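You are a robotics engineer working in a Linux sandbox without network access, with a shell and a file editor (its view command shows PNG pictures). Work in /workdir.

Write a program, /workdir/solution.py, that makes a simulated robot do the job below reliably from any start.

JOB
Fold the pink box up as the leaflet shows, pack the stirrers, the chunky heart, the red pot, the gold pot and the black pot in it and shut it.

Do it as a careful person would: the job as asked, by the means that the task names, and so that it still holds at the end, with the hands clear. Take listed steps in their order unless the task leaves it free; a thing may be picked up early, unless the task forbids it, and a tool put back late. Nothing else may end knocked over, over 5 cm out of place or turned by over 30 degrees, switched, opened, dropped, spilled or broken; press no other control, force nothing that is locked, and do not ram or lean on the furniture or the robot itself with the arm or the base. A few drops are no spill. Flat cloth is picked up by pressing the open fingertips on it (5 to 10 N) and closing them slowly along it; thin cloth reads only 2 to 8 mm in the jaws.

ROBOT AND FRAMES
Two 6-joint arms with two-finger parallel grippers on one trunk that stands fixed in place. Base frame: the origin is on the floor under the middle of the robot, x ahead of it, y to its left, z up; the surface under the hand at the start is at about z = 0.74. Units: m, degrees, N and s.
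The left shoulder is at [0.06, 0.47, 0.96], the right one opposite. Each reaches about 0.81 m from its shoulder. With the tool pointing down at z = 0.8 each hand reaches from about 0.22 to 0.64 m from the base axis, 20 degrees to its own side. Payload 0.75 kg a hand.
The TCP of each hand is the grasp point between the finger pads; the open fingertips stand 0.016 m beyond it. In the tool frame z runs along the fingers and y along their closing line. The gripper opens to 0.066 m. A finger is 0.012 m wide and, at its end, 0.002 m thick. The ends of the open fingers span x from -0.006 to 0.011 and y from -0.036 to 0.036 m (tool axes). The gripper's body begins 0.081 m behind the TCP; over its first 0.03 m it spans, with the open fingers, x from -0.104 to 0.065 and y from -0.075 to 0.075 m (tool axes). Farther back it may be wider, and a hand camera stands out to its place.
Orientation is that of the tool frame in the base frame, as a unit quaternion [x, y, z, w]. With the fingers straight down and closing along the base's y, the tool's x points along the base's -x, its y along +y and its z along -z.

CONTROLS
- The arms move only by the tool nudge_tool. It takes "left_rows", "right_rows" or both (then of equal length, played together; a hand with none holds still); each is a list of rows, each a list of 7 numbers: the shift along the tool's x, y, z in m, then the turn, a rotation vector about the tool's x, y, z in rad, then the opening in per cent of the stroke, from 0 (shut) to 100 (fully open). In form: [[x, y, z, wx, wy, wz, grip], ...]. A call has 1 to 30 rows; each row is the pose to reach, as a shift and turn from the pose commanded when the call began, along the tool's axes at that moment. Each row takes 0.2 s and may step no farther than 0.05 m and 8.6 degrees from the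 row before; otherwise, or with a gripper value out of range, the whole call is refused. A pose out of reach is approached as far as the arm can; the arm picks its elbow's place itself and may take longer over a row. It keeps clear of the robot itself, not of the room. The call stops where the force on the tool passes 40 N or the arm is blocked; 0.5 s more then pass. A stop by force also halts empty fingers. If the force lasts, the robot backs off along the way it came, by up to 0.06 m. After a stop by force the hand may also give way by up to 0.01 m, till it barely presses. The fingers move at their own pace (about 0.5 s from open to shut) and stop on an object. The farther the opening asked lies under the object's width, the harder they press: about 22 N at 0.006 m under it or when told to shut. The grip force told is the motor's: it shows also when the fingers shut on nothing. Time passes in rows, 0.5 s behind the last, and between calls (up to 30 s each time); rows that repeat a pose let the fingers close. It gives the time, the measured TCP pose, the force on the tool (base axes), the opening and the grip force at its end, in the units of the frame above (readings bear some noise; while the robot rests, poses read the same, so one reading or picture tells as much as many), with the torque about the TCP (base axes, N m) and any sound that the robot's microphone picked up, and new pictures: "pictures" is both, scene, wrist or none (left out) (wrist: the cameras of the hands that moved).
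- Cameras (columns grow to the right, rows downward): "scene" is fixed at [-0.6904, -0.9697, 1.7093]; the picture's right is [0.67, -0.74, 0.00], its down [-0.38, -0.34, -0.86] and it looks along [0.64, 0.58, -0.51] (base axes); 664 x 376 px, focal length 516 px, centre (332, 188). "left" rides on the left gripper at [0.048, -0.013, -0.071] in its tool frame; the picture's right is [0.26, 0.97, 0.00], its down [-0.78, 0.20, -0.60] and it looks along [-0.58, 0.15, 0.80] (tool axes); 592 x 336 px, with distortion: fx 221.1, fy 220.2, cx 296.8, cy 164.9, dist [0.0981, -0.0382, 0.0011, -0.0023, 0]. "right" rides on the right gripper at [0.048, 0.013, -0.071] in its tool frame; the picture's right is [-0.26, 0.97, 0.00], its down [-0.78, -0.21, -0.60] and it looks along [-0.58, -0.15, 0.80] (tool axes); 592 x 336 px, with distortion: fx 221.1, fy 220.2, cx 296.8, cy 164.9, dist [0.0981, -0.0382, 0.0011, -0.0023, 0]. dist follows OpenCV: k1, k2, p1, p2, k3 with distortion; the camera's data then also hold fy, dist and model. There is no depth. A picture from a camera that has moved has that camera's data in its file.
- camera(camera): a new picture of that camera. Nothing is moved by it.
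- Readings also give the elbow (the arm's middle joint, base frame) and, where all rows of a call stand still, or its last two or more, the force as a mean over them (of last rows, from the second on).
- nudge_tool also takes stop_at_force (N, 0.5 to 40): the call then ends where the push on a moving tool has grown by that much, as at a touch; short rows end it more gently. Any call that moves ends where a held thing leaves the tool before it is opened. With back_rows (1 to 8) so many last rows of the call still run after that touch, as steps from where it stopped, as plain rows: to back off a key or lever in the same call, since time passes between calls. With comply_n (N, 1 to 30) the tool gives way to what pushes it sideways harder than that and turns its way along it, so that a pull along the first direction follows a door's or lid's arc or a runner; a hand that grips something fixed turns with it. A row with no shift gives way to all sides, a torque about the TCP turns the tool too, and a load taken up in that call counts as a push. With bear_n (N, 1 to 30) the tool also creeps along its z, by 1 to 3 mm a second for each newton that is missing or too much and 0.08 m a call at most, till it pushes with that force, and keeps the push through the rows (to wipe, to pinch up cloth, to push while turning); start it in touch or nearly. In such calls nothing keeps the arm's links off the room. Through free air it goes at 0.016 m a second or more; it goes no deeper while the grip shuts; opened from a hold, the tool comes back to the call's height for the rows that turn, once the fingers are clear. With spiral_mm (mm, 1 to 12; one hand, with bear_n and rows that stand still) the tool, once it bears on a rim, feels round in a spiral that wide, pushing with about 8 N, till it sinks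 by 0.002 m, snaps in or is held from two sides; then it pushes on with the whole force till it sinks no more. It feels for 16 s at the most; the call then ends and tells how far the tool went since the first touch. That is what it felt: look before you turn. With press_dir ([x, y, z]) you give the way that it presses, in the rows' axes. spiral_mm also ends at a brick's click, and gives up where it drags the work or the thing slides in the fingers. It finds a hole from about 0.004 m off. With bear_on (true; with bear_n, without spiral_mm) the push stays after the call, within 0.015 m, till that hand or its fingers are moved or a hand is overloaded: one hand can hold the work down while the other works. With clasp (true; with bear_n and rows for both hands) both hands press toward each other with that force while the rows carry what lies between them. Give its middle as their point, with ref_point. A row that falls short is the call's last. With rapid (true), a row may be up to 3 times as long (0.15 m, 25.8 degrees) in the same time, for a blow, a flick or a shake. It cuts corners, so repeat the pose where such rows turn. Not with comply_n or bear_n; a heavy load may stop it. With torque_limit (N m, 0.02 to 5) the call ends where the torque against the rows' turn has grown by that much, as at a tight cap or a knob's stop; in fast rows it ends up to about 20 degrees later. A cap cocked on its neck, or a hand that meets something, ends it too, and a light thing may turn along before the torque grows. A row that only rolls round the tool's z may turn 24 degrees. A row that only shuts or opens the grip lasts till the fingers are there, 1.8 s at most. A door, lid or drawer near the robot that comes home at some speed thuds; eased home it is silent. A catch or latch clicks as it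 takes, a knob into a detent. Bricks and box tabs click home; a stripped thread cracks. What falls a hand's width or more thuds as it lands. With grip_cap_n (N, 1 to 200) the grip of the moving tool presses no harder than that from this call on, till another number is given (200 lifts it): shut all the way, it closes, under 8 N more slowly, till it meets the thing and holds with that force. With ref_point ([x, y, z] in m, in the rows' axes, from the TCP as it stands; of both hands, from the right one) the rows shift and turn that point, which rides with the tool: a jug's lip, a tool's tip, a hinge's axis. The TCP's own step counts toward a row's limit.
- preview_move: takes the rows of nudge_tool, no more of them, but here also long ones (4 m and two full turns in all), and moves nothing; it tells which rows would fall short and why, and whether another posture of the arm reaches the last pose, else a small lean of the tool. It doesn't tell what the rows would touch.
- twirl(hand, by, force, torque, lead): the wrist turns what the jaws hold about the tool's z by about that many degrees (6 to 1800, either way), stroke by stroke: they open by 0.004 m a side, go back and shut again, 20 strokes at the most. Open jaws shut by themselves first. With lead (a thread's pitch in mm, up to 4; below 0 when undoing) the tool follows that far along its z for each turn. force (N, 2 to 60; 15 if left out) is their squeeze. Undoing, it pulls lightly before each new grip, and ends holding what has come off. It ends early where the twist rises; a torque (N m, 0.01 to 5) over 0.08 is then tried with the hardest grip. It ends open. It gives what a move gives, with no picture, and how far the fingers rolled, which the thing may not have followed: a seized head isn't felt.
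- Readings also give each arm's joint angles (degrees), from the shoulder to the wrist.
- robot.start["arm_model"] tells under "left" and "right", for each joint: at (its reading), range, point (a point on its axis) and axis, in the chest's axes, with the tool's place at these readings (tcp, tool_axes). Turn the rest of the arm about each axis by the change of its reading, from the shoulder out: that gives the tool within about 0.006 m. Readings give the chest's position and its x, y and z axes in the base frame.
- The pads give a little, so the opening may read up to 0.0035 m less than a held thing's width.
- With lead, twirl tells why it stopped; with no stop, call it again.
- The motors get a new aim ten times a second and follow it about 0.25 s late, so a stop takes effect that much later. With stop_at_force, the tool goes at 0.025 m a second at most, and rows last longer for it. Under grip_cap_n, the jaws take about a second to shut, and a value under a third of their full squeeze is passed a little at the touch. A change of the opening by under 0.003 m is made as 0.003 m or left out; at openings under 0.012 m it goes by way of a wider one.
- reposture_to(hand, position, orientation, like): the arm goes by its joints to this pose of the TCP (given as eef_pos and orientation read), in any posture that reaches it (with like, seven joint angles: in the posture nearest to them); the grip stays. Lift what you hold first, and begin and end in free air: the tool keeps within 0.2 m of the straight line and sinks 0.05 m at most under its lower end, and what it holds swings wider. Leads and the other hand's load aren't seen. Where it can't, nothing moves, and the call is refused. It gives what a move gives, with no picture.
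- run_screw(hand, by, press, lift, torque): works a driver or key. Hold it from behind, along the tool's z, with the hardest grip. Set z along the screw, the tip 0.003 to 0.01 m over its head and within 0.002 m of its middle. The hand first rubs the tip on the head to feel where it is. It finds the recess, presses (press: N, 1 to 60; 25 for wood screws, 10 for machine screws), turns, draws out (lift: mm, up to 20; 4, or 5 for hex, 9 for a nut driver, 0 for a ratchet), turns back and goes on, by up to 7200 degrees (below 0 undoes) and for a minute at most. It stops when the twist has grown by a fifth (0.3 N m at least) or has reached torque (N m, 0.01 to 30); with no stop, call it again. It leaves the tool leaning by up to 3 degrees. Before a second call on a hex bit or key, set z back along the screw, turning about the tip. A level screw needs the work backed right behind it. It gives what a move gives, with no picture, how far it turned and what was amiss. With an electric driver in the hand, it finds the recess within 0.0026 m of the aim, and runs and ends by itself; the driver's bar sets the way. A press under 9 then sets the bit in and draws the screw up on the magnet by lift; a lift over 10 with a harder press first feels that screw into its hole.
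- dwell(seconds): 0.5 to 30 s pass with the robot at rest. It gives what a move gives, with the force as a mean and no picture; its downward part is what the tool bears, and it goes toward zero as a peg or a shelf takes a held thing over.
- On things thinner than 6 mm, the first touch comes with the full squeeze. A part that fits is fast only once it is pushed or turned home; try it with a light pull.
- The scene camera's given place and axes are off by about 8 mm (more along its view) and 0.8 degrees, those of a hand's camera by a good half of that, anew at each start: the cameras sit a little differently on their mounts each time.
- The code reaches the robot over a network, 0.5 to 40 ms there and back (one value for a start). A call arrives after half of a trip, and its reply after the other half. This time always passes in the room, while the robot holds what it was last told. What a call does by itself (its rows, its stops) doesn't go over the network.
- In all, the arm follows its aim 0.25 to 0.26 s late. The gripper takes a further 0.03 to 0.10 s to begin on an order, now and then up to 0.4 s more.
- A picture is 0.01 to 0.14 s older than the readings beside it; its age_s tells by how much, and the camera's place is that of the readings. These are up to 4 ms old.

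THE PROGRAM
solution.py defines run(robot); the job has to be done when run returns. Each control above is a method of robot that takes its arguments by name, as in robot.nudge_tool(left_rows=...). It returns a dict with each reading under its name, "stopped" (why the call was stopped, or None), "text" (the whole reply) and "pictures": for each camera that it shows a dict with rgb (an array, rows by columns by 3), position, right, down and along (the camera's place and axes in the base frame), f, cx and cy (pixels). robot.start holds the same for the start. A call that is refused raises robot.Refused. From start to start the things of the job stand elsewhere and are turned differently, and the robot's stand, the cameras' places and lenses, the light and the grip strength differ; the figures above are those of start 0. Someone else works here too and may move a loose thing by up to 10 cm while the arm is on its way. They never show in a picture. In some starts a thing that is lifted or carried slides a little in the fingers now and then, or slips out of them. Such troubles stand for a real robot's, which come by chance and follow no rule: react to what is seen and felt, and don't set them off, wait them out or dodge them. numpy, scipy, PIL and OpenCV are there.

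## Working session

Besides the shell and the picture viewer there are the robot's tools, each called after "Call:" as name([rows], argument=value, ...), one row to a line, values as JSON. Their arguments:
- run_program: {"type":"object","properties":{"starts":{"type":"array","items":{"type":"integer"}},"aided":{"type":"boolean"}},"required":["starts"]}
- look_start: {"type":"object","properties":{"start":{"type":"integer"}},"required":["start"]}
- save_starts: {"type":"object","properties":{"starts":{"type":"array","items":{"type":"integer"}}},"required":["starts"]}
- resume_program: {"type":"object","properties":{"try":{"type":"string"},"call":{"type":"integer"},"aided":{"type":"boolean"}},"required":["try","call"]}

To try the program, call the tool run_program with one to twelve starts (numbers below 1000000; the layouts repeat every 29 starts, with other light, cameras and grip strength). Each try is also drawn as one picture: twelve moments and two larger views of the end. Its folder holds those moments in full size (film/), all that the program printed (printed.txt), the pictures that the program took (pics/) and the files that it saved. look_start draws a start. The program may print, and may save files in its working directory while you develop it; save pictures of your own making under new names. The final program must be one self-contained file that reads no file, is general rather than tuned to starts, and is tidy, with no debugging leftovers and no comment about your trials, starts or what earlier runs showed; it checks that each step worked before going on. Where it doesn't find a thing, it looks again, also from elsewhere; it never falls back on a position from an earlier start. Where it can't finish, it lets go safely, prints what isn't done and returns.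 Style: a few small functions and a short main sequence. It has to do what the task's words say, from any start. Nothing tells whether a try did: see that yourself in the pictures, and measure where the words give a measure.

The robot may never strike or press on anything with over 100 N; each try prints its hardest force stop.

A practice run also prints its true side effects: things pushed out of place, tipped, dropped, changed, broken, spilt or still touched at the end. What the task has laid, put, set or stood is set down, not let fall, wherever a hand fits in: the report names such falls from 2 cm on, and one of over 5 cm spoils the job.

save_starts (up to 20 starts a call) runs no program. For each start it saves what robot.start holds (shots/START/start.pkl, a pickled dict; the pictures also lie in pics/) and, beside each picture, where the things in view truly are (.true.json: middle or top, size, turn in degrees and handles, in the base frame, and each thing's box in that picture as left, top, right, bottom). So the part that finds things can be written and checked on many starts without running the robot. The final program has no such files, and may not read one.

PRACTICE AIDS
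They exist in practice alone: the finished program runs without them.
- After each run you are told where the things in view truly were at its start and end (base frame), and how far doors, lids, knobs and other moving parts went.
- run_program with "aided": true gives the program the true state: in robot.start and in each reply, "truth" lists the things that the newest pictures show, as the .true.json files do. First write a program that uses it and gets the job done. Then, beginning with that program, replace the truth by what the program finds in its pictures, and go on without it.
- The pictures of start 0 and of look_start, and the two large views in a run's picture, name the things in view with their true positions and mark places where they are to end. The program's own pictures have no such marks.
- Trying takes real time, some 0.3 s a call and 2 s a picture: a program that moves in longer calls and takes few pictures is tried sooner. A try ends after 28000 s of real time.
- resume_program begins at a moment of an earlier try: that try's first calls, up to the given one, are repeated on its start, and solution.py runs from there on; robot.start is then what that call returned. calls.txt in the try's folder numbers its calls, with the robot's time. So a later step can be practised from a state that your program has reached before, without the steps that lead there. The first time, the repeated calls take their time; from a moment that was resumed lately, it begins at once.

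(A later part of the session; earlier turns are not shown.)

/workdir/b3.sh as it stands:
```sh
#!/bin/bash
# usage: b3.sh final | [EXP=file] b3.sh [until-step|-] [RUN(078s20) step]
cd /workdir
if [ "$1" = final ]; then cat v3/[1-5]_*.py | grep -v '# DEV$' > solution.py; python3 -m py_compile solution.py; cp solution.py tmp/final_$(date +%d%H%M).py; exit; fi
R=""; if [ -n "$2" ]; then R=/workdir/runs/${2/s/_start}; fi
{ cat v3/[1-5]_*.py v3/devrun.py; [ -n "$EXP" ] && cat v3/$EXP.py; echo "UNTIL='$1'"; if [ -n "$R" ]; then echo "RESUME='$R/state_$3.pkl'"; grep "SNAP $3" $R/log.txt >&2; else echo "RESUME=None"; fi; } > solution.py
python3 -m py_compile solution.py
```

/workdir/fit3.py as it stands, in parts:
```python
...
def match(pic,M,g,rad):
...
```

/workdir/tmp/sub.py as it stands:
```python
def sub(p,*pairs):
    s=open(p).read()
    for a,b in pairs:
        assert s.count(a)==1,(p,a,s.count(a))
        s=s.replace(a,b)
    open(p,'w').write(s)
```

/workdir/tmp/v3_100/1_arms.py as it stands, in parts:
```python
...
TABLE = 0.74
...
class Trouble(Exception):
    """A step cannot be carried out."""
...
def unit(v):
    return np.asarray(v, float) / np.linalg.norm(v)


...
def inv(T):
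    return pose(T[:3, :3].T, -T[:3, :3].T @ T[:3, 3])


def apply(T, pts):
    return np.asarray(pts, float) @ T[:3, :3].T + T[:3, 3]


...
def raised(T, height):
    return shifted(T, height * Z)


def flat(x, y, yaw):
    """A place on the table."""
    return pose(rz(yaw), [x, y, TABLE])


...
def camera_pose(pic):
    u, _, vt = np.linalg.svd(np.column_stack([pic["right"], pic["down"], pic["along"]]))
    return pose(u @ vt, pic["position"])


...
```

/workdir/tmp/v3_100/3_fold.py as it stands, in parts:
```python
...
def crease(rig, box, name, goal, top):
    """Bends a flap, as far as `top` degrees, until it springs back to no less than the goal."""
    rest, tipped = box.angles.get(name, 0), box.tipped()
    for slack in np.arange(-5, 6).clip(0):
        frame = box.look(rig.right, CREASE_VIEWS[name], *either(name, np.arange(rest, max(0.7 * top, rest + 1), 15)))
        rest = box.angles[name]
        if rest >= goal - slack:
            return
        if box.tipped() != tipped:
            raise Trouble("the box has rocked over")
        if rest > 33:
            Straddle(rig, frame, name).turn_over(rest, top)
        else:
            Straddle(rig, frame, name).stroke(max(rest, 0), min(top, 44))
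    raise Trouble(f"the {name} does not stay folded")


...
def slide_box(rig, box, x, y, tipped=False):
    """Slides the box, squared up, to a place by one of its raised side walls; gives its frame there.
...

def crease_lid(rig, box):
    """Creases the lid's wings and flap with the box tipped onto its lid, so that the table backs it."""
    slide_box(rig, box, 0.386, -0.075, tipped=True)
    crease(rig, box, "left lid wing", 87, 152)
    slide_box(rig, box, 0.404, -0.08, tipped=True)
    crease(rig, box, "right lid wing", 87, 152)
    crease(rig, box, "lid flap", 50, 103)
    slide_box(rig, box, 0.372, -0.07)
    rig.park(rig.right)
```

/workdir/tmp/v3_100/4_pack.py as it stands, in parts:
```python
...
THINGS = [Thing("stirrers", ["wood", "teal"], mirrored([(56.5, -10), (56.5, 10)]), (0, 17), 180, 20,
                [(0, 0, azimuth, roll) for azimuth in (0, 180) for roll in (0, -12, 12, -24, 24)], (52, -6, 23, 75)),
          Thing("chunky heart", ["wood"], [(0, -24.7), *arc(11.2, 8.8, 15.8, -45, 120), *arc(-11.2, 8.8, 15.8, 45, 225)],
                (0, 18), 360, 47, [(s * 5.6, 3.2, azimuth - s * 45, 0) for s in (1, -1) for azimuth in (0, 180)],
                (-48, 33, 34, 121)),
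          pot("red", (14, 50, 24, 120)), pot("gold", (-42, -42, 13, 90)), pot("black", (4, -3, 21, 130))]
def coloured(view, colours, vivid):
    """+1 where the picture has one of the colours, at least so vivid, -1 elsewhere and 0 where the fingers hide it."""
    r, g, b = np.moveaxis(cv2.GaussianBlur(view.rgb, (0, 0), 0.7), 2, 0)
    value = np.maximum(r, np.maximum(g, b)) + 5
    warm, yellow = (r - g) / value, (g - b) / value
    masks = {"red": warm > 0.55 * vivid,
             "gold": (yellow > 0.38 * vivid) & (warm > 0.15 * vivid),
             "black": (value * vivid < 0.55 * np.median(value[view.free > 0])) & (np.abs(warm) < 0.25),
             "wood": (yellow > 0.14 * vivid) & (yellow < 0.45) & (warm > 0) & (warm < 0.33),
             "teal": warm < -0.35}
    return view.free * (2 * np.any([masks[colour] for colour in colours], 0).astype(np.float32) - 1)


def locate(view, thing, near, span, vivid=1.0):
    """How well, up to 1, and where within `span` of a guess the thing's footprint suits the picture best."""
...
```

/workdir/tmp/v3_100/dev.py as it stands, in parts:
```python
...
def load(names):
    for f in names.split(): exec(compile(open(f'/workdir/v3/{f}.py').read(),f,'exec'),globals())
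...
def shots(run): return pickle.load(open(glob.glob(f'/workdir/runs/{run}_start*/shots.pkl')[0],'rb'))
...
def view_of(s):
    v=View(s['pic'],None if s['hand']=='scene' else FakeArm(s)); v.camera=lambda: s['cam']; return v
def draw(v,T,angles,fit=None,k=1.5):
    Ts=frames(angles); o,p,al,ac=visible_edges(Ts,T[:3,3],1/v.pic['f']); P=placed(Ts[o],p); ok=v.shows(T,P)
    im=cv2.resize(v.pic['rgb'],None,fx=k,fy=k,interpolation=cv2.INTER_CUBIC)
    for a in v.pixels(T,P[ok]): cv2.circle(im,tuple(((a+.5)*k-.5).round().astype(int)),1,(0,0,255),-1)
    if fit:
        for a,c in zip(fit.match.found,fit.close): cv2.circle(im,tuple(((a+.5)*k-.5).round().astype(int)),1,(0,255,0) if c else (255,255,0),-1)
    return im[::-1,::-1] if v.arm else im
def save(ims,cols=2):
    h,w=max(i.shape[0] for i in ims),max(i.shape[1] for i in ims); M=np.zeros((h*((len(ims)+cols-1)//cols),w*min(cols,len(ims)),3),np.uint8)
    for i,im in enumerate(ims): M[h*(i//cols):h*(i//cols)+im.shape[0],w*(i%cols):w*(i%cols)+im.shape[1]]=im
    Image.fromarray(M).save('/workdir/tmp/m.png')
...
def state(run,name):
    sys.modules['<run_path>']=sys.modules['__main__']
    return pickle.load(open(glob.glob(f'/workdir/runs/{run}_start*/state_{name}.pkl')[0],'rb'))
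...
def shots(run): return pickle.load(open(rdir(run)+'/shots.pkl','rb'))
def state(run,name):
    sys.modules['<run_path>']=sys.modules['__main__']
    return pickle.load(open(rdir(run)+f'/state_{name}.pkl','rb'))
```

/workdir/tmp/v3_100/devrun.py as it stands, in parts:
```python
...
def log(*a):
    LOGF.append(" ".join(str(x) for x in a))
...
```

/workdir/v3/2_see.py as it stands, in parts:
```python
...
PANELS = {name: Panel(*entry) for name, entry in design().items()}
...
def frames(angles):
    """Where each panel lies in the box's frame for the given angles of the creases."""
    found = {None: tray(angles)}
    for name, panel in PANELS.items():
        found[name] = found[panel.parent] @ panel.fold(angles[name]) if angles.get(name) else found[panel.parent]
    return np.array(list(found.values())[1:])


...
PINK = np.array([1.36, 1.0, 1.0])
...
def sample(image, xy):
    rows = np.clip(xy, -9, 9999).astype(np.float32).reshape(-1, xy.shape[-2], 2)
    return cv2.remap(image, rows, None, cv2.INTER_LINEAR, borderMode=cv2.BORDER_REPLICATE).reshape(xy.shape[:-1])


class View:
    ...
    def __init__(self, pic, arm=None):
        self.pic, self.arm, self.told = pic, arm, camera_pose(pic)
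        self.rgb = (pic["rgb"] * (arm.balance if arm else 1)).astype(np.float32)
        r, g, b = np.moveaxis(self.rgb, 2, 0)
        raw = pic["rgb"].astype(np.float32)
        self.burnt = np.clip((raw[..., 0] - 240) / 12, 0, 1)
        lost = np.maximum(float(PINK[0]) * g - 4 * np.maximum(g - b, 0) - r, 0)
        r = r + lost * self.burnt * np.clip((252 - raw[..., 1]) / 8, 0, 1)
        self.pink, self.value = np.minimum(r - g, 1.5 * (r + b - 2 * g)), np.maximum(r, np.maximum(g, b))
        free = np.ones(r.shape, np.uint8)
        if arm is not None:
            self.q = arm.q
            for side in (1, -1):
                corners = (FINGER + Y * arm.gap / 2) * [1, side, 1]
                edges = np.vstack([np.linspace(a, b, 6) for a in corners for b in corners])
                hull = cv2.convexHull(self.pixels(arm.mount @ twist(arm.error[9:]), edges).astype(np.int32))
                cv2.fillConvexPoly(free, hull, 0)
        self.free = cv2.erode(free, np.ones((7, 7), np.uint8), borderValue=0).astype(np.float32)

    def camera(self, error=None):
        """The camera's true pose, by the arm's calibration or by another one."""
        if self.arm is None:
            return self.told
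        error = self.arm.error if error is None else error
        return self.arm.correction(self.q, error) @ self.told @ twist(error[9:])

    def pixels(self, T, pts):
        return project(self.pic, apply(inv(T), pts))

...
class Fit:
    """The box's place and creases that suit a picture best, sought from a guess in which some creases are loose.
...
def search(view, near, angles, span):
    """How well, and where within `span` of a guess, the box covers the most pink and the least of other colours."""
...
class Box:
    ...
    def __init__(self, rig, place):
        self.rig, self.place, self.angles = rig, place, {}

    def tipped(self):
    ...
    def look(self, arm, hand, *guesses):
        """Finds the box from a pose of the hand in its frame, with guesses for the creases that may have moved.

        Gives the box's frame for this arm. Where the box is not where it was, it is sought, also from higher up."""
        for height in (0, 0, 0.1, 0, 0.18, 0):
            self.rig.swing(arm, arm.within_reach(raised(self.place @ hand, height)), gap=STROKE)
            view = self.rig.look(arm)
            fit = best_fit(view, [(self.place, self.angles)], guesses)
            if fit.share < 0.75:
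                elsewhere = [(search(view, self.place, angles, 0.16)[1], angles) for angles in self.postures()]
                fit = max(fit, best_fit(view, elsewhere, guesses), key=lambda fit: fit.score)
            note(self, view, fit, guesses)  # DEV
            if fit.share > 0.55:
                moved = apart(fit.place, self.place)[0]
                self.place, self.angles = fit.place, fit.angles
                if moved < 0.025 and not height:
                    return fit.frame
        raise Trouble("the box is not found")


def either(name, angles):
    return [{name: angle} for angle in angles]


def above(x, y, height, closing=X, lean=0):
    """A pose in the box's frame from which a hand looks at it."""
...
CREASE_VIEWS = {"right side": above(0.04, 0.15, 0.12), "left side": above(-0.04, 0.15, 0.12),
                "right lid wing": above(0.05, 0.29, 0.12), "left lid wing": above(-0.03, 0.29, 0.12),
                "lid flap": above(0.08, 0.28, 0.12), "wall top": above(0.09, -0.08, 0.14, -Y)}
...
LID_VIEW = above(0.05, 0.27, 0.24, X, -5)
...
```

View /workdir/tmp/m.png

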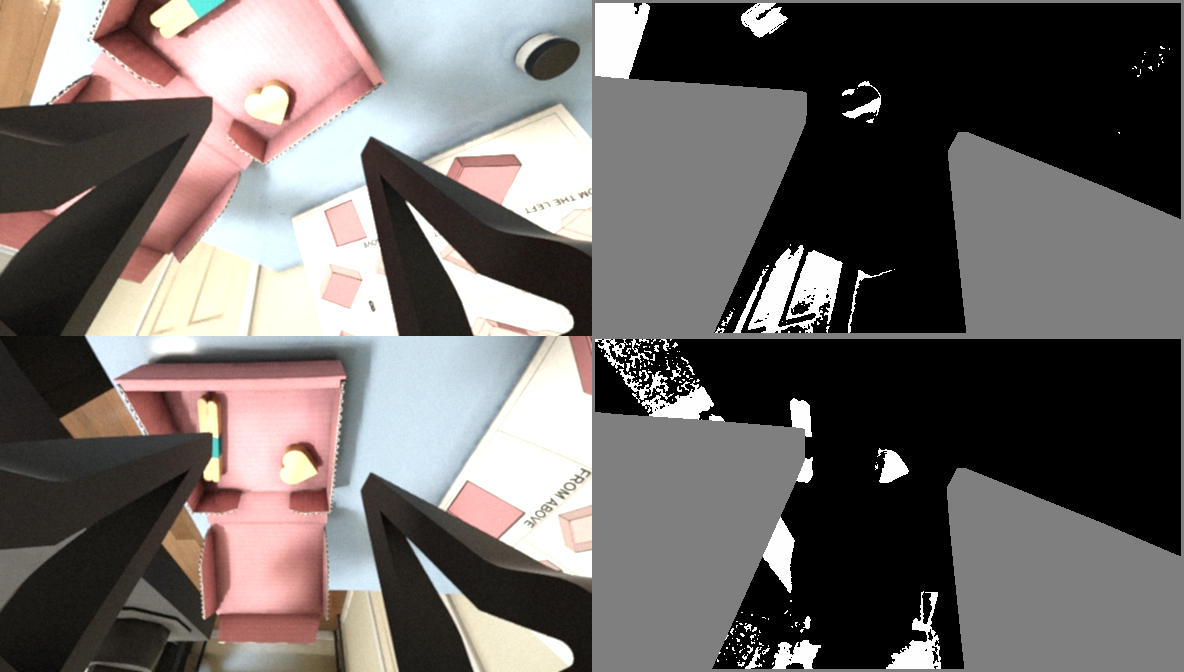

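```bash
cd /workdir && python3 - <<'EOF'
exec(open('tmp/sub.py').read())
sub('v3/4_pack.py',
('''    warm, yellow = (r - g) / value, (g - b) / value
''','''    warm, yellow, burnt = (r - g) / value, (g - b) / value, view.burnt > 0.5
    palest = np.interp(g, [245, 253], [0.14, 0.07])
'''),
('''(yellow > 0.38 * vivid) & (warm > 0.15 * vivid),''','''(yellow > 0.38 * vivid) & (burnt | (warm > 0.15 * vivid)),'''),
('''(yellow > 0.14 * vivid) & (yellow < 0.45) & (warm > 0) & (warm < 0.33),''','''(yellow > palest * vivid) & (yellow < 0.45) & (burnt | (warm > 0)) & (warm < 0.33),'''))
EOF
cat > tmp/ox7.py <<'EOF'
exec(open('/workdir/v3/dev.py').read())
from multiprocessing import Pool
cv2.setNumThreads(1)
def job(a):
    d,gain=a
    sys.modules['<run_path>']=sys.modules['__main__']
    _,rig,_,_=pickle.load(open(d+'/state_raise_sides.pkl','rb'))
    out=[];worst=0
    for s in [s for s in pickle.load(open(d+'/shots.pkl','rb')) if s['tag'].startswith('thing')][::2]:
        s['balance']=rig.left.balance
        s['pic']=dict(s['pic'],rgb=np.clip(s['pic']['rgb']*gain,0,255).astype(np.uint8)); v=view_of(s)
        c=s['cam']; ray=s['tools'][0][0][:3,:3]@unit([-0.36,0,0.93]); p=c[:3,3]+ray*(TABLE-c[2,3])/ray[2]
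        for t in (THINGS[0],THINGS[1],THINGS[3]):
            sc,T=locate(v,t,flat(p[0],p[1],0),0.18); x=s['truth'].get(t.name)
            if x and np.linalg.norm(T[:2,3]-x['centre'][:2])>0.025:
                worst=max(worst,sc)
                if sc>0.55: out.append((t.name[:4],s['n'],round(float(sc),2),T[:2,3].round(2).tolist()))
    return d,gain,round(float(worst),2),out
jobs=[('runs/102_start170',1),('runs/097_start34',1)]+[(d,g) for d in sorted(glob.glob('runs/099_start*')) for g in (1.2,1.45)]
with Pool(2) as p:
    for r in p.imap(job,jobs): print(r[0][-3:],*r[1:],end=' || ',flush=True)
EOF
time OMP_NUM_THREADS=1 OPENBLAS_NUM_THREADS=1 python3 tmp/ox7.py
cat > tmp/ox8.py <<'EOF'
exec(open('/workdir/v3/dev.py').read())
sys.modules['<run_path>']=sys.modules['__main__']
for d in ['runs/102_start170']+sorted(glob.glob('runs/099_start*'))+sorted(glob.glob('runs/097_start*')):
    n,rig,_,_=pickle.load(open(d+'/state_shut_lid.pkl','rb'))
    s=next(s for s in pickle.load(open(d+'/shots.pkl','rb')) if s['n']>n); s['balance']=rig.right.balance
    v=view_of(s); o=[]
    for w in ('left lid wing','right lid wing'):
        fits=[Fit(v,s['place'],{**s['angles'],w:a},[w]) for a in (0,45,88)]
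        o.append(' '.join(f"{f.angles[w]:.0f}({f.score:.0f})" for f in fits)+f" /{s['truth'][w]['now']:.0f}")
    print(d[-3:],' | '.join(o))
EOF
OMP_NUM_THREADS=1 python3 tmp/ox8.py
```

```text
170 1 0.42 [] || t34 1 0.37 [] || t51 1.2 0.45 [] || t51 1.45 0.45 [] || t52 1.2 0.54 [] || t52 1.45 0.54 [] || t53 1.2 0.45 [] || t53 1.45 0.45 [] || t54 1.2 0.65 [('chun', 679, 0.65, [0.2, 0.19])] || t54 1.45 0.64 [('chun', 679, 0.64, [0.2, 0.19])] || t55 1.2 0.38 [] || t55 1.45 0.37 [] || t56 1.2 0.44 [] || t56 1.45 0.44 [] || t57 1.2 0.42 [] || t57 1.45 0.42 [] || t58 1.2 0.49 [] || t58 1.45 0.48 [] || t59 1.2 0.47 [] || t59 1.45 0.47 [] || t60 1.2 0.48 [] || t60 1.45 0.47 [] || 170 9(186) 31(188) 87(215) /87 | -1(179) 45(174) 89(211) /88
t51 11(179) 19(190) 94(216) /95 | -1(178) 45(177) 93(216) /93
t52 19(208) 41(208) 96(232) /96 | -1(173) 45(186) 92(233) /92
t53 31(185) 32(192) 88(215) /88 | 0(186) 45(186) 94(216) /94
t54 13(200) 36(192) 97(226) /96 | -1(195) 45(198) 95(226) /95
t55 15(213) 45(211) 97(240) /96 | -1(199) 45(196) 93(243) /92
t56 6(217) 45(223) 98(248) /97 | 6(201) 45(201) 88(250) /87
t57 9(188) 45(196) 95(219) /94 | -1(178) 45(183) 93(222) /92
t58 15(198) 32(197) 96(229) /96 | -1(169) 45(180) 91(227) /91
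t59 14(220) 45(219) 97(244) /96 | -1(181) 45(193) 92(245) /91
t60 12(186) 45(183) 96(221) /96 | 6(161) 45(164) 92(221) /92
t31 2(189) 45(194) 97(219) /96 | -1(169) 45(183) 93(220) /94
t33 4(209) 45(216) 93(237) /92 | 1(207) 45(204) 95(245) /94
t34 -1(191) 45(202) 94(223) /94 | 1(164) 45(179) 92(226) /93
t35 -1(198) 45(199) 98(226) /97 | 2(166) 45(177) 91(227) /91
t36 24(192) 25(193) 90(221) /90 | -1(180) 45(186) 89(222) /88
t37 1(214) 45(227) 97(247) /96 | 1(180) 45(194) 94(236) /94
real	1m28.275s
user	2m46.723s
sys	0m0.963s
```

```bash
cd /workdir && python3 - <<'EOF'
exec(open('tmp/sub.py').read())
import glob
f=[p for p in glob.glob('v3/[1-5]_*.py') if 'def crease_lid' in open(p).read()][0]
sub(f,
('''    slide_box(rig, box, 0.372, -0.07)
''','''    slide_box(rig, box, 0.372, -0.07)
    for name in ("left lid wing", "right lid wing"):
        box.look(rig.right, LID_VIEW, *either(name, (0, 45, 88)))
        if box.angles[name] < 75:
            raise Trouble(f"the {name} has not stayed folded")
'''))
EOF
cat > v3/e_wing.py <<'EOF'
_crease, _skipped = crease, []
def crease(rig, box, name, goal, top):
    if name == "right lid wing" and not _skipped:
        _skipped.append(1); box.angles[name] = 88; log("SKIPPED wing"); return
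    _crease(rig, box, name, goal, top)
EOF
EXP=e_wing ./b3.sh - 102s170 crease_lid
```

```text
== SNAP crease_lid 385
```

Call:
resume_program(try="102_start170", call=385, aided=true)

```text
start 170: the program ran to its end; ended at 1208 s after 201 calls; force stops 0; side effects: none; picture: runs/104_start170/film.png
truly, at the start (base frame, m): pink box middle [0.377, -0.043, 0.741], turned -170.0 degrees; stirrers middle [0.579, 0.313, 0.748], turned -80.0 degrees; pink box inside top [0.378, -0.045, 0.743], turned -170.0 degrees; chunky heart middle [0.443, 0.277, 0.749], turned -122.0 degrees; red pot middle [0.353, 0.252, 0.755], turned -69.0 degrees; gold pot middle [0.283, 0.216, 0.755], turned -89.0 degrees; black pot middle [0.57, 0.146, 0.755], turned -161.0 degrees; pink box front wall middle [0.357, 0.067, 0.741], turned to -0.0 degrees (shut 90.0, open 0.0); pink box right side middle [0.257, -0.065, 0.741], turned to 0.0 degrees (shut 90.0, open 0.0); pink box wall top middle [0.352, 0.096, 0.741], turned to -0.0 degrees (shut 90.0, open 0.0); pink box back wall middle [0.397, -0.154, 0.741], turned to -0.0 degrees (shut 90.0, open 0.0); pink box right front ear middle [0.237, 0.046, 0.741], turned to -0.0 degrees (shut 90.0, open 0.0); pink box left side middle [0.498, -0.021, 0.741], turned to 0.0 degrees (shut 90.0, open 0.0); pink box inner wall middle [0.347, 0.124, 0.741], turned to -0.0 degrees (shut 90.0, open 0.0); pink box right back ear middle [0.277, -0.175, 0.741], turned to 0.0 degrees (shut 90.0, open 0.0); pink box left front ear middle [0.477, 0.089, 0.741], turned to -0.0 degrees (shut 90.0, open 0.0)
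truly, at the end (base frame, m): pink box middle [0.376, -0.066, 0.741], turned 180.0 degrees; stirrers middle [0.579, 0.313, 0.748], turned -80.0 degrees; pink box inside top [0.376, -0.068, 0.743], turned 180.0 degrees; chunky heart middle [0.443, 0.277, 0.749], turned -122.0 degrees; red pot middle [0.353, 0.252, 0.755], turned -69.0 degrees; gold pot middle [0.283, 0.216, 0.755], turned -89.0 degrees; black pot middle [0.57, 0.146, 0.755], turned -161.0 degrees; pink box lid flap middle [0.375, -0.329, 0.881], turned to 59.9 degrees (shut 90.0, open 0.0); pink box lid middle [0.375, -0.263, 0.815], turned to -1.1 degrees (shut 90.0, open 0.0); pink box right lid wing middle [0.263, -0.265, 0.817], turned to 0.2 degrees (shut 90.0, open 0.0); pink box left lid wing middle [0.466, -0.255, 0.834], turned to 94.3 degrees (shut 90.0, open 0.0); pink box back wall middle [0.376, -0.174, 0.756], turned to 34.5 degrees (shut 90.0, open 0.0); pink box right back ear middle [0.308, -0.151, 0.767], turned to 86.2 degrees (shut 90.0, open 0.0); pink box left back ear middle [0.444, -0.152, 0.767], turned to 85.4 degrees (shut 90.0, open 0.0); pink box wall top middle [0.377, 0.018, 0.792], turned to 92.1 degrees (shut 90.0, open 0.0); pink box right front ear middle [0.309, 0.018, 0.767], turned to 89.6 degrees (shut 90.0, open 0.0)
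truly, parts that move: pink box front wall turns from 90 (shut) to 0 (open) degrees: -0 at the start, -1.9 to 92.6 on the way, 89.4 at the end; pink box right side turns from 90 (shut) to 0 (open) degrees: 0 at the start, 0 to 129.9 on the way, 89.4 at the end; pink box wall top turns from 90 (shut) to 0 (open) degrees: -0 at the start, -0.1 to 92.6 on the way, 92.1 at the end; pink box back wall turns from 90 (shut) to 0 (open) degrees: -0 at the start, -1 to 90.5 on the way, 34.5 at the end; pink box right front ear turns from 90 (shut) to 0 (open) degrees: -0 at the start, -0.5 to 147.8 on the way, 89.6 at the end; pink box left side turns from 90 (shut) to 0 (open) degrees: 0 at the start, 0 to 140.9 on the way, 89.4 at the end; pink box inner wall turns from 90 (shut) to 0 (open) degrees: -0 at the start, -1.2 to 109.7 on the way, 87.1 at the end; pink box right back ear turns from 90 (shut) to 0 (open) degrees: 0 at the start, -0.2 to 147.7 on the way, 86.2 at the end
folded")
<run_path>.Trouble: the right lid wing has not stayed folded
```

```bash
cd /workdir && d=$(ls -d runs/*_start170 | tail -1); echo $d; grep -E "^\[[0-9]+\] #[0-9]+[rl] |SNAP|SKIP|STOP|Trouble" $d/log.txt | cut -c1-110 | head -48
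```

```text
runs/104_start170
== SNAP crease_lid 387
[389] #0r 0.76 [388 -73 180] [ 0 -3  0] T:0 BW:37/38
[397] #1r 0.65 [389 -75 180] [ 0 12 -1] T:1 BW:37/37
[399] #2r 0.64 [389 -73 180] [ 0 14 -1] LLW:-0/0
[411] #3r 0.66 [388 -73 180] [-1 13 -1] LLW:-1/0
[424] #4r 0.64 [387 -74 180] [-1 12  0] LLW:3/4
[441] #5r 0.76 [388 -73 180] [ 0 12  0] LLW:27/28
[456] #6r 0.64 [387 -73 180] [ 0 12 -1] LLW:44/43
[471] #7r 0.75 [386 -72 179] [ 0 13 -1] LLW:87/87
[473] #8r 0.69 [386 -72 179] [ 0 13 -1] T:1 BW:36/35
[481] #9r 0.69 [408 -79 180] [ 1 12  0] T:1 BW:35/35
SKIPPED wing
[483] #10r 0.71 [405 -81 180] [-2 10  0] LF:27/27 RLW:87/0
[498] #11r 0.69 [406 -79 180] [-2 11  0] LF:44/44 RLW:86/0
[513] #12r 0.69 [408 -77 180] [-1 12  0] LF:60/60 RLW:86/0
[515] #13r 0.67 [409 -76 180] [ 0 13  0] T:1 BW:37/35 RLW:86/0
[523] #14r 0.75 [377 -70 180] [ 0 -4  0] T:0 BW:34/35 RLW:85/0
[525] #15r 0.77 [377 -70 180] [ 0 -4  0] LLW:88/87 RLW:86/0
[527] #16r 0.83 [378 -69 180] [ 1 -3  0] RLW:0/0
    raise Trouble(f"the {name} has not stayed folded")
<run_path>.Trouble: the right lid wing has not stayed folded
[533] #17r 0.78 [378 -69 180] [ 1 -3  0] T:0 BW:34/35
[541] #18r 0.70 [386 -75 181] [-1 11  0] T:1 BW:34/35
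[543] #19r 0.68 [388 -74 180] [ 1 12 -1] LLW:87/87
[558] #20r 0.69 [387 -73 180] [ 0 13 -1] LLW:94/94
[560] #21r 0.72 [386 -74 180] [-1 12 -1] T:1 BW:36/35
[568] #22r 0.70 [406 -79 180] [-1 11  0] T:1 BW:35/35
[570] #23r 0.75 [407 -79 180] [ 0 11  0] RLW:93/0
[572] #24r 0.57 [407 -79 180] [ 0 11  0] LF:60/60 RLW:93/0
[574] #25r 0.67 [408 -78 180] [ 1 12  0] T:1 BW:37/35 RLW:91/0
[582] #26r 0.76 [376 -70 179] [ 0 -4 -1] T:0 BW:34/34 RLW:90/0
[584] #27r 0.74 [378 -71 180] [ 2 -5  0] LLW:95/94 RLW:89/0
[586] #28r 0.83 [377 -70 180] [ 1 -4  0] RLW:0/0
    raise Trouble(f"the {name} has not stayed folded")
<run_path>.Trouble: the right lid wing has not stayed folded
    raise Trouble(f"the {name} has not stayed folded")
<run_path>.Trouble: the right lid wing has not stayed folded
```

```bash
cd /workdir && cat > tmp/ox9.py <<'EOF'
exec(open('/workdir/v3/dev.py').read())
n,rig,box,_=state('102','crease_lid')
s=shots('104')[23]; s['balance']=rig.right.balance
v=view_of(s); w='right lid wing'; print(s['guesses'], s['angles'].get(w))
ims=[]
for a in (0,15,45,90):
    f=Fit(v,s['place'],{**s['angles'],w:a},[w]); k=list(PANELS).index(w)
    print(a,round(f.angles[w]),round(f.score),round(f.share,2),f.match.expected,len(f.match.owner),(f.match.owner==k).sum())
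    if a in(0,90):
        f.close=np.ones(len(f.match.owner),bool)
        ims.append(draw(v,inv(f.frame)@v.camera(),f.angles,f)[::-1,::-1])
m=np.clip(v.pink*2+60,0,255).astype(np.uint8); ims.append(cv2.resize(np.dstack([m]*3),None,fx=1.5,fy=1.5)); ims.append(cv2.resize(s['pic']['rgb'],None,fx=1.5,fy=1.5))
print(s['pic']['rgb'][80,360:480:8].tolist())
save([i[:400,100:800] for i in ims],2)
EOF
python3 tmp/ox9.py
```

```text
({'right lid wing': np.float64(-0.24468149991730487)}, {'right lid wing': np.float64(14.755318500082694)}, {'right lid wing': np.float64(29.755318500082694)}, {'right lid wing': np.float64(44.755318500082694)}, {'right lid wing': np.float64(59.755318500082694)}, {'right lid wing': np.float64(74.7553185000827)}, {'right lid wing': np.float64(89.7553185000827)}, {'right lid wing': np.float64(104.7553185000827)}) -0.24468149991730487
0 -2 97 0.67 211 155 1
15 12 99 0.68 209 155 1
45 43 96 0.67 206 152 0
90 93 129 0.74 218 175 24
[[255, 254, 249], [255, 255, 246], [255, 255, 246], [253, 254, 247], [255, 255, 249], [254, 254, 246], [251, 254, 254], [255, 255, 255], [255, 255, 255], [254, 254, 255], [255, 255, 254], [255, 255, 255], [157, 156, 152], [95, 85, 77], [161, 117, 82]]
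```

View /workdir/tmp/m.png

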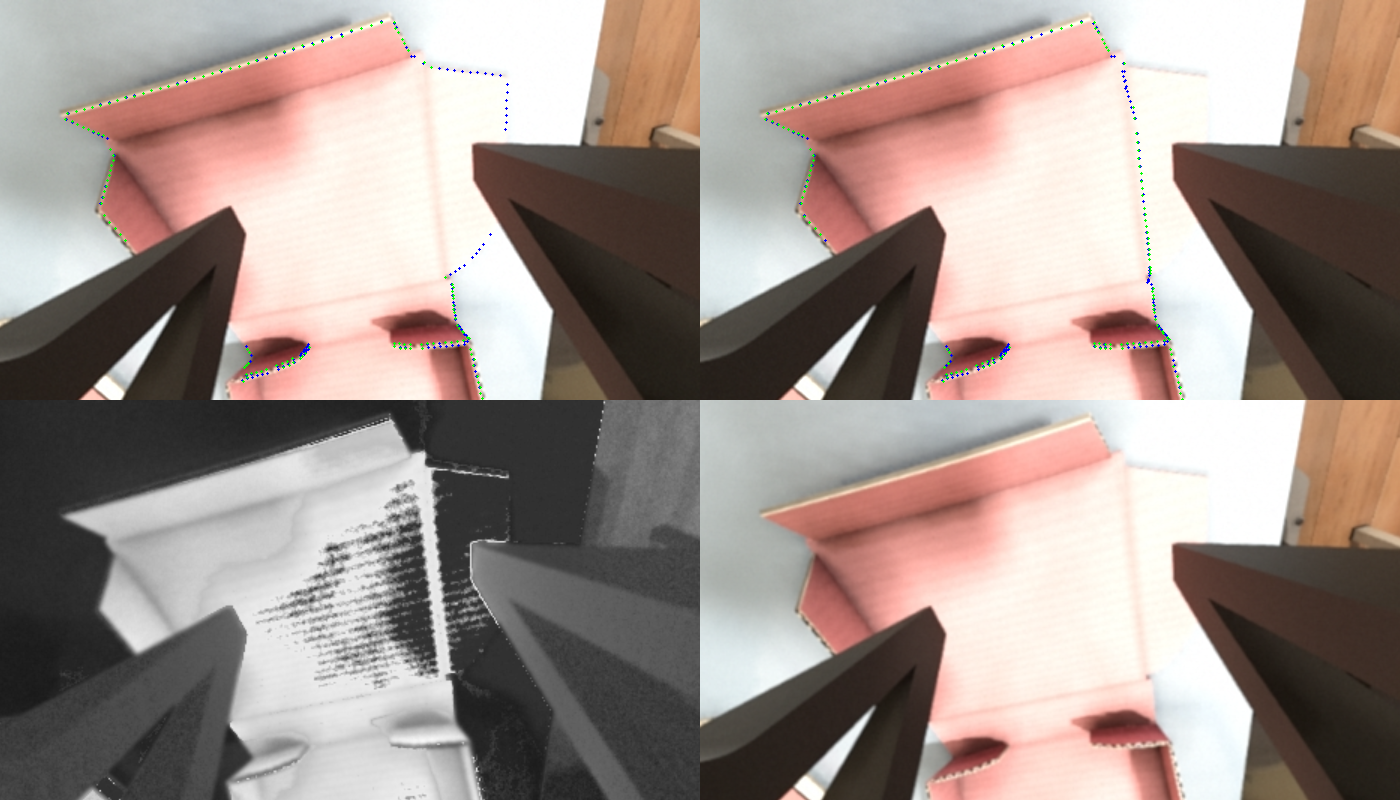

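```bash
cd /workdir && grep -n "class Box" -A32 v3/2_see.py | grep -n "DEV\|fit.frame\|self.rig, self.place" ; python3 - <<'EOF'
exec(open('tmp/sub.py').read())
sub('v3/2_see.py',
('''        self.burnt = np.clip((raw[..., 0] - 240) / 12, 0, 1)
        lost = np.maximum(float(PINK[0]) * g - 4 * np.maximum(g - b, 0) - r, 0)
        r = r + lost * self.burnt * np.clip((252 - raw[..., 1]) / 8, 0, 1)
''','''        self.burnt, self.white = np.clip((raw[..., 0] - 240) / 12, 0, 1), np.clip((raw[..., 1] - 244) / 8, 0, 1)
        r = r + self.burnt * (1 - self.white) * np.maximum(float(PINK[0]) * g - 4 * np.maximum(g - b, 0) - r, 0)
'''),
('''        self.rig, self.place, self.angles = rig, place, {}
''','''        self.rig, self.place, self.angles, self.view = rig, place, {}, None
'''),
('''                self.place, self.angles = fit.place, fit.angles
''','''                self.place, self.angles, self.view = fit.place, fit.angles, view
'''),
('''        raise Trouble("the box is not found")
''','''        raise Trouble("the box is not found")

    def in_glare(self, name, angle):
        """Whether the last picture is burnt to white where a panel lies at an angle."""
        panel = self.place @ frames({**self.angles, name: angle})[list(PANELS).index(name)]
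        pts = apply(panel, PANELS[name].points - 0.004 * PANELS[name].normals)
        return sample(self.view.white, self.view.pixels(self.view.camera(), pts)).mean() > 0.05
'''))
sub('v3/3_fold.py',
('''        frame = box.look(rig.right, CREASE_VIEWS[name], *either(name, np.arange(rest, max(0.7 * top, rest + 1), 15)))
''','''        guesses = either(name, np.arange(rest, max(0.7 * top, rest + 1), 15))
        frame = box.look(rig.right, CREASE_VIEWS[name], *guesses)
        if box.in_glare(name, rest):
            box.look(rig.right, raised(CREASE_VIEWS[name], 0.13), *guesses)
'''))
EOF
cat > tmp/ox10.py <<'EOF'
exec(open('/workdir/v3/dev.py').read())
sys.modules['<run_path>']=sys.modules['__main__']
def glare(s,v,name,angle):
    panel=s['place']@frames({**s['angles'],name:angle})[list(PANELS).index(name)]
    return sample(v.white,v.pixels(v.camera(),apply(panel,PANELS[name].points-0.004*PANELS[name].normals))).mean()
for d in ['runs/102_start170','runs/104_start170']+sorted(glob.glob('runs/099_start*'))+sorted(glob.glob('runs/097_start*')):
    o=[]
    for i,s in enumerate(pickle.load(open(d+'/shots.pkl','rb'))):
        if s['tag']=='box' and s['guesses'] and len(s['guesses'][0])==1:
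            (k,a),=s['guesses'][0].items()
            if k in CREASE_VIEWS:
                g=glare(s,view_of(s),k,a)
                if g>0.005: o.append((i,k,round(float(g),2)))
    if o: print(d,o)
# the failed try's own pictures
n,rig,box,_=state('102','crease_lid'); S=shots('102'); s0=S[45]
for nm in ('524','537'):
    j=json.load(open(f'runs/101_start170/pics/{nm}_right.json'))
    pic=dict(s0['pic'],rgb=np.array(Image.open(f'runs/101_start170/pics/{nm}_right.png').convert('RGB')),**{k:j[k] for k in('position','right','down','along')})
    s=dict(s0,pic=pic,cam=s0['cam']@inv(camera_pose(s0['pic']))@camera_pose(pic),balance=rig.right.balance)
    v=view_of(s); w='right lid wing'; place=search(v,s['place'],s['angles'],0.04)[1]
    for old in (1,0):
        v=view_of(s)
        if old:
            r,g,b=np.moveaxis(v.rgb,2,0); v.pink,v.value=np.minimum(r-g,1.5*(r+b-2*g)),np.maximum(r,np.maximum(g,b))
        print(nm,'old' if old else 'new',' '.join(f"{f.angles[w]:.0f}({f.score:.0f})" for f in [Fit(v,place,{**s['angles'],w:a},[w]) for a in range(0,106,15)]),'glare',glare(s,v,w,0).round(2))
EOF
OMP_NUM_THREADS=1 python3 tmp/ox10.py; EXP=e_wing ./b3.sh - 102s170 crease_lid
```

```text
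5:426-        self.rig, self.place, self.angles = rig, place, {}
26:447-            note(self, view, fit, guesses)  # DEV
31:452-                    return fit.frame
runs/104_start170 [(11, 'lid flap', 0.01), (19, 'left lid wing', 0.02), (23, 'right lid wing', 0.45)]
524 old -1(39) 15(39) 30(39) 45(38) 55(38) 71(38) 94(32) 104(-30) glare 0.0
524 new 0(94) 1(93) 1(89) 53(44) 60(42) 73(45) 86(38) 105(24) glare 0.0
537 old 0(39) 15(40) 30(40) 45(39) 58(38) 65(37) 93(50) 104(-11) glare 0.0
537 new 1(103) 2(102) 2(99) 35(63) 52(45) 67(46) 91(43) 91(38) glare 0.0== SNAP crease_lid 385
```

Call:
resume_program(try="102_start170", call=385, aided=true)

```text
start 170: the program ran to its end; ended at 1646 s after 417 calls; force stops 0; side effects: none; picture: runs/105_start170/film.png
truly, at the start (base frame, m): pink box middle [0.377, -0.043, 0.741], turned -170.0 degrees; stirrers middle [0.579, 0.313, 0.748], turned -80.0 degrees; pink box inside top [0.378, -0.045, 0.743], turned -170.0 degrees; chunky heart middle [0.443, 0.277, 0.749], turned -122.0 degrees; red pot middle [0.353, 0.252, 0.755], turned -69.0 degrees; gold pot middle [0.283, 0.216, 0.755], turned -89.0 degrees; black pot middle [0.57, 0.146, 0.755], turned -161.0 degrees; pink box front wall middle [0.357, 0.067, 0.741], turned to -0.0 degrees (shut 90.0, open 0.0); pink box right side middle [0.257, -0.065, 0.741], turned to 0.0 degrees (shut 90.0, open 0.0); pink box wall top middle [0.352, 0.096, 0.741], turned to -0.0 degrees (shut 90.0, open 0.0); pink box back wall middle [0.397, -0.154, 0.741], turned to -0.0 degrees (shut 90.0, open 0.0); pink box right front ear middle [0.237, 0.046, 0.741], turned to -0.0 degrees (shut 90.0, open 0.0); pink box left side middle [0.498, -0.021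, 0.741], turned to 0.0 degrees (shut 90.0, open 0.0); pink box inner wall middle [0.347, 0.124, 0.741], turned to -0.0 degrees (shut 90.0, open 0.0); pink box right back ear middle [0.277, -0.175, 0.741], turned to 0.0 degrees (shut 90.0, open 0.0); pink box left front ear middle [0.477, 0.089, 0.741], turned to -0.0 degrees (shut 90.0, open 0.0)
truly, at the end (base frame, m): pink box middle [0.377, -0.063, 0.741], turned 180.0 degrees; pink box back wall middle [0.377, -0.151, 0.767], turned to 87.7 degrees (shut 90.0, open 0.0); pink box lid middle [0.377, -0.07, 0.789], turned to 94.6 degrees (shut 90.0, open 0.0); pink box wall top middle [0.377, 0.021, 0.793], turned to 89.1 degrees (shut 90.0, open 0.0); pink box right lid wing middle [0.285, -0.067, 0.769], turned to 89.6 degrees (shut 90.0, open 0.0); pink box right side middle [0.28, -0.063, 0.767], turned to 89.7 degrees (shut 90.0, open 0.0); pink box front wall middle [0.377, 0.024, 0.767], turned to 89.4 degrees (shut 90.0, open 0.0); pink box inner wall middle [0.377, 0.017, 0.768], turned to 90.1 degrees (shut 90.0, open 0.0); pink box left side middle [0.474, -0.063, 0.767], turned to 89.7 degrees (shut 90.0, open 0.0)
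truly, parts that move: pink box front wall turns from 90 (shut) to 0 (open) degrees: -0 at the start, -0 to 89.5 on the way, 89.4 at the end; pink box right side turns from 90 (shut) to 0 (open) degrees: 0 at the start, 0 to 89.7 on the way, 89.7 at the end; pink box wall top turns from 90 (shut) to 0 (open) degrees: -0 at the start, -0 to 92.5 on the way, 89.1 at the end; pink box back wall turns from 90 (shut) to 0 (open) degrees: -0 at the start, -0 to 90.5 on the way, 87.7 at the end; pink box right front ear turns from 90 (shut) to 0 (open) degrees: -0 at the start, -0 to 89.6 on the way, 89.6 at the end; pink box left side turns from 90 (shut) to 0 (open) degrees: 0 at the start, 0 to 89.7 on the way, 89.7 at the end; pink box inner wall turns from 90 (shut) to 0 (open) degrees: -0 at the start, -0 to 90.1 on the way, 90.1 at the end; pink box right back ear turns from 90 (shut) to 0 (open) degrees: 0 at the start, 0 to 90.1 on the way, 89.5 at the end
ended
```

```bash
cd /workdir; d=$(ls -d runs/*_start170 | tail -1); echo $d; grep -E "^\[[0-9]+\] #[0-9]+[rl] |SNAP|SKIP|STOP|Trouble" $d/log.txt | cut -c1-110 | sed -n 11,42p
```

```text
runs/105_start170
[488] #9r 0.71 [384 -73 180] [-1 13  0] T:1 BW:36/35
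[496] #10r 0.64 [408 -80 180] [ 0 12  0] T:1 BW:35/35
SKIPPED wing
[498] #11r 0.73 [406 -82 180] [-2 10  0] LF:27/27 RLW:88/0
[512] #12r 0.67 [408 -79 180] [-1 12  0] LF:38/38 RLW:88/0
[527] #13r 0.71 [408 -77 180] [-2 11  0] LF:59/59 RLW:85/0
[529] #14r 0.71 [410 -76 180] [ 0 12  0] T:1 BW:36/35 RLW:84/0
[537] #15r 0.74 [376 -73 180] [ 0 -5  0] T:0 BW:34/35 RLW:84/0
[539] #16r 0.78 [376 -73 180] [ 0 -5  0] LLW:96/95 RLW:84/0
[541] #17r 0.72 [377 -73 180] [ 1 -5  0] RLW:43/0
    raise Trouble(f"the {name} has not stayed folded")
<run_path>.Trouble: the right lid wing has not stayed folded
[547] #18r 0.75 [375 -71 180] [-1 -3  0] T:0 BW:34/35 RLW:43/0
[555] #19r 0.63 [387 -77 180] [-1 12 -1] T:1 BW:34/35 RLW:42/0
[557] #20r 0.71 [388 -77 180] [ 0 12 -1] LLW:95/95 RLW:42/0
[559] #21r 0.72 [386 -77 180] [-2 12 -1] T:1 BW:35/35 RLW:42/0
[567] #22r 0.65 [406 -79 180] [-1 11  0] T:1 BW:35/35 RLW:42/0
[569] #23r 0.73 [406 -80 180] [-1 10  0] RLW:93/0
[571] #24r 0.83 [408 -81 180] [1 9 0] RLW:11/0
[583] #25r 0.76 [411 -78 180] [ 0 11  0] RLW:92/0
[585] #26r 0.85 [413 -79 180] [ 2 10  0] RLW:2/0
[602] #27r 0.82 [412 -77 180] [-1 12  0] RLW:30/29
[615] #28r 0.77 [418 -77 180] [-1 11  0] RLW:48/47
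[630] #29r 0.81 [420 -76 181] [-1 10  0] RLW:90/90
[632] #30r 0.85 [421 -76 181] [ 0 10  0] RLW:91/90
[634] #31r 0.68 [420 -75 181] [-1 11  0] LF:58/59
[636] #32r 0.68 [420 -74 180] [-1 12 -1] T:1 BW:35/34
[644] #33r 0.81 [376 -69 180] [-1 -3  0] T:0 BW:34/35
[646] #34r 0.79 [378 -71 180] [ 1 -5  0] LLW:96/95
[648] #35r 0.77 [377 -72 180] [ 0 -6 -1] RLW:90/90
== SNAP pack_things 648
[660] #41l 0.80 [376 -70 179] [-1 -4 -1] 
```

```bash
cd /workdir && for d in runs/08[2-9]_start* runs/09[0-9]_start* runs/10[25]_start*; do [ -f $d/log.txt ] && grep -q "SNAP end" $d/log.txt && grep -E "#[0-9]+l .*BW:.* L:" $d/log.txt | tail -1 | sed -E 's/.*BW:([0-9]+)\/([0-9]+).* L:([0-9]+)\/([0-9]+).*/\1 \3 \2 \4/' | awk '{printf "%d/%d ", $1+$2, $3+$4}'; done; echo
```

```text
183/183 186/183 180/183 179/183 180/183 180/182 180/183 180/183 184/182 180/183 180/183 180/183 180/183 180/184 179/183 180/183 183/183 180/183 180/183 183/183 186/183 180/183 180/183 182/183 184/183 180/183 180/183 
```

```bash
cd /workdir && ./b3.sh final && cp solution.py tmp/final_cand_106.py && diff tmp/final_ok_100.py solution.py | grep -c '^[<>]'; grep -nE "log\(|tru\(|note\(self, v|SWINGS|truth|open\(|imwrite|pickle|DEV" solution.py; awk 'length>126' solution.py | wc -l
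```

```text
37
0
```

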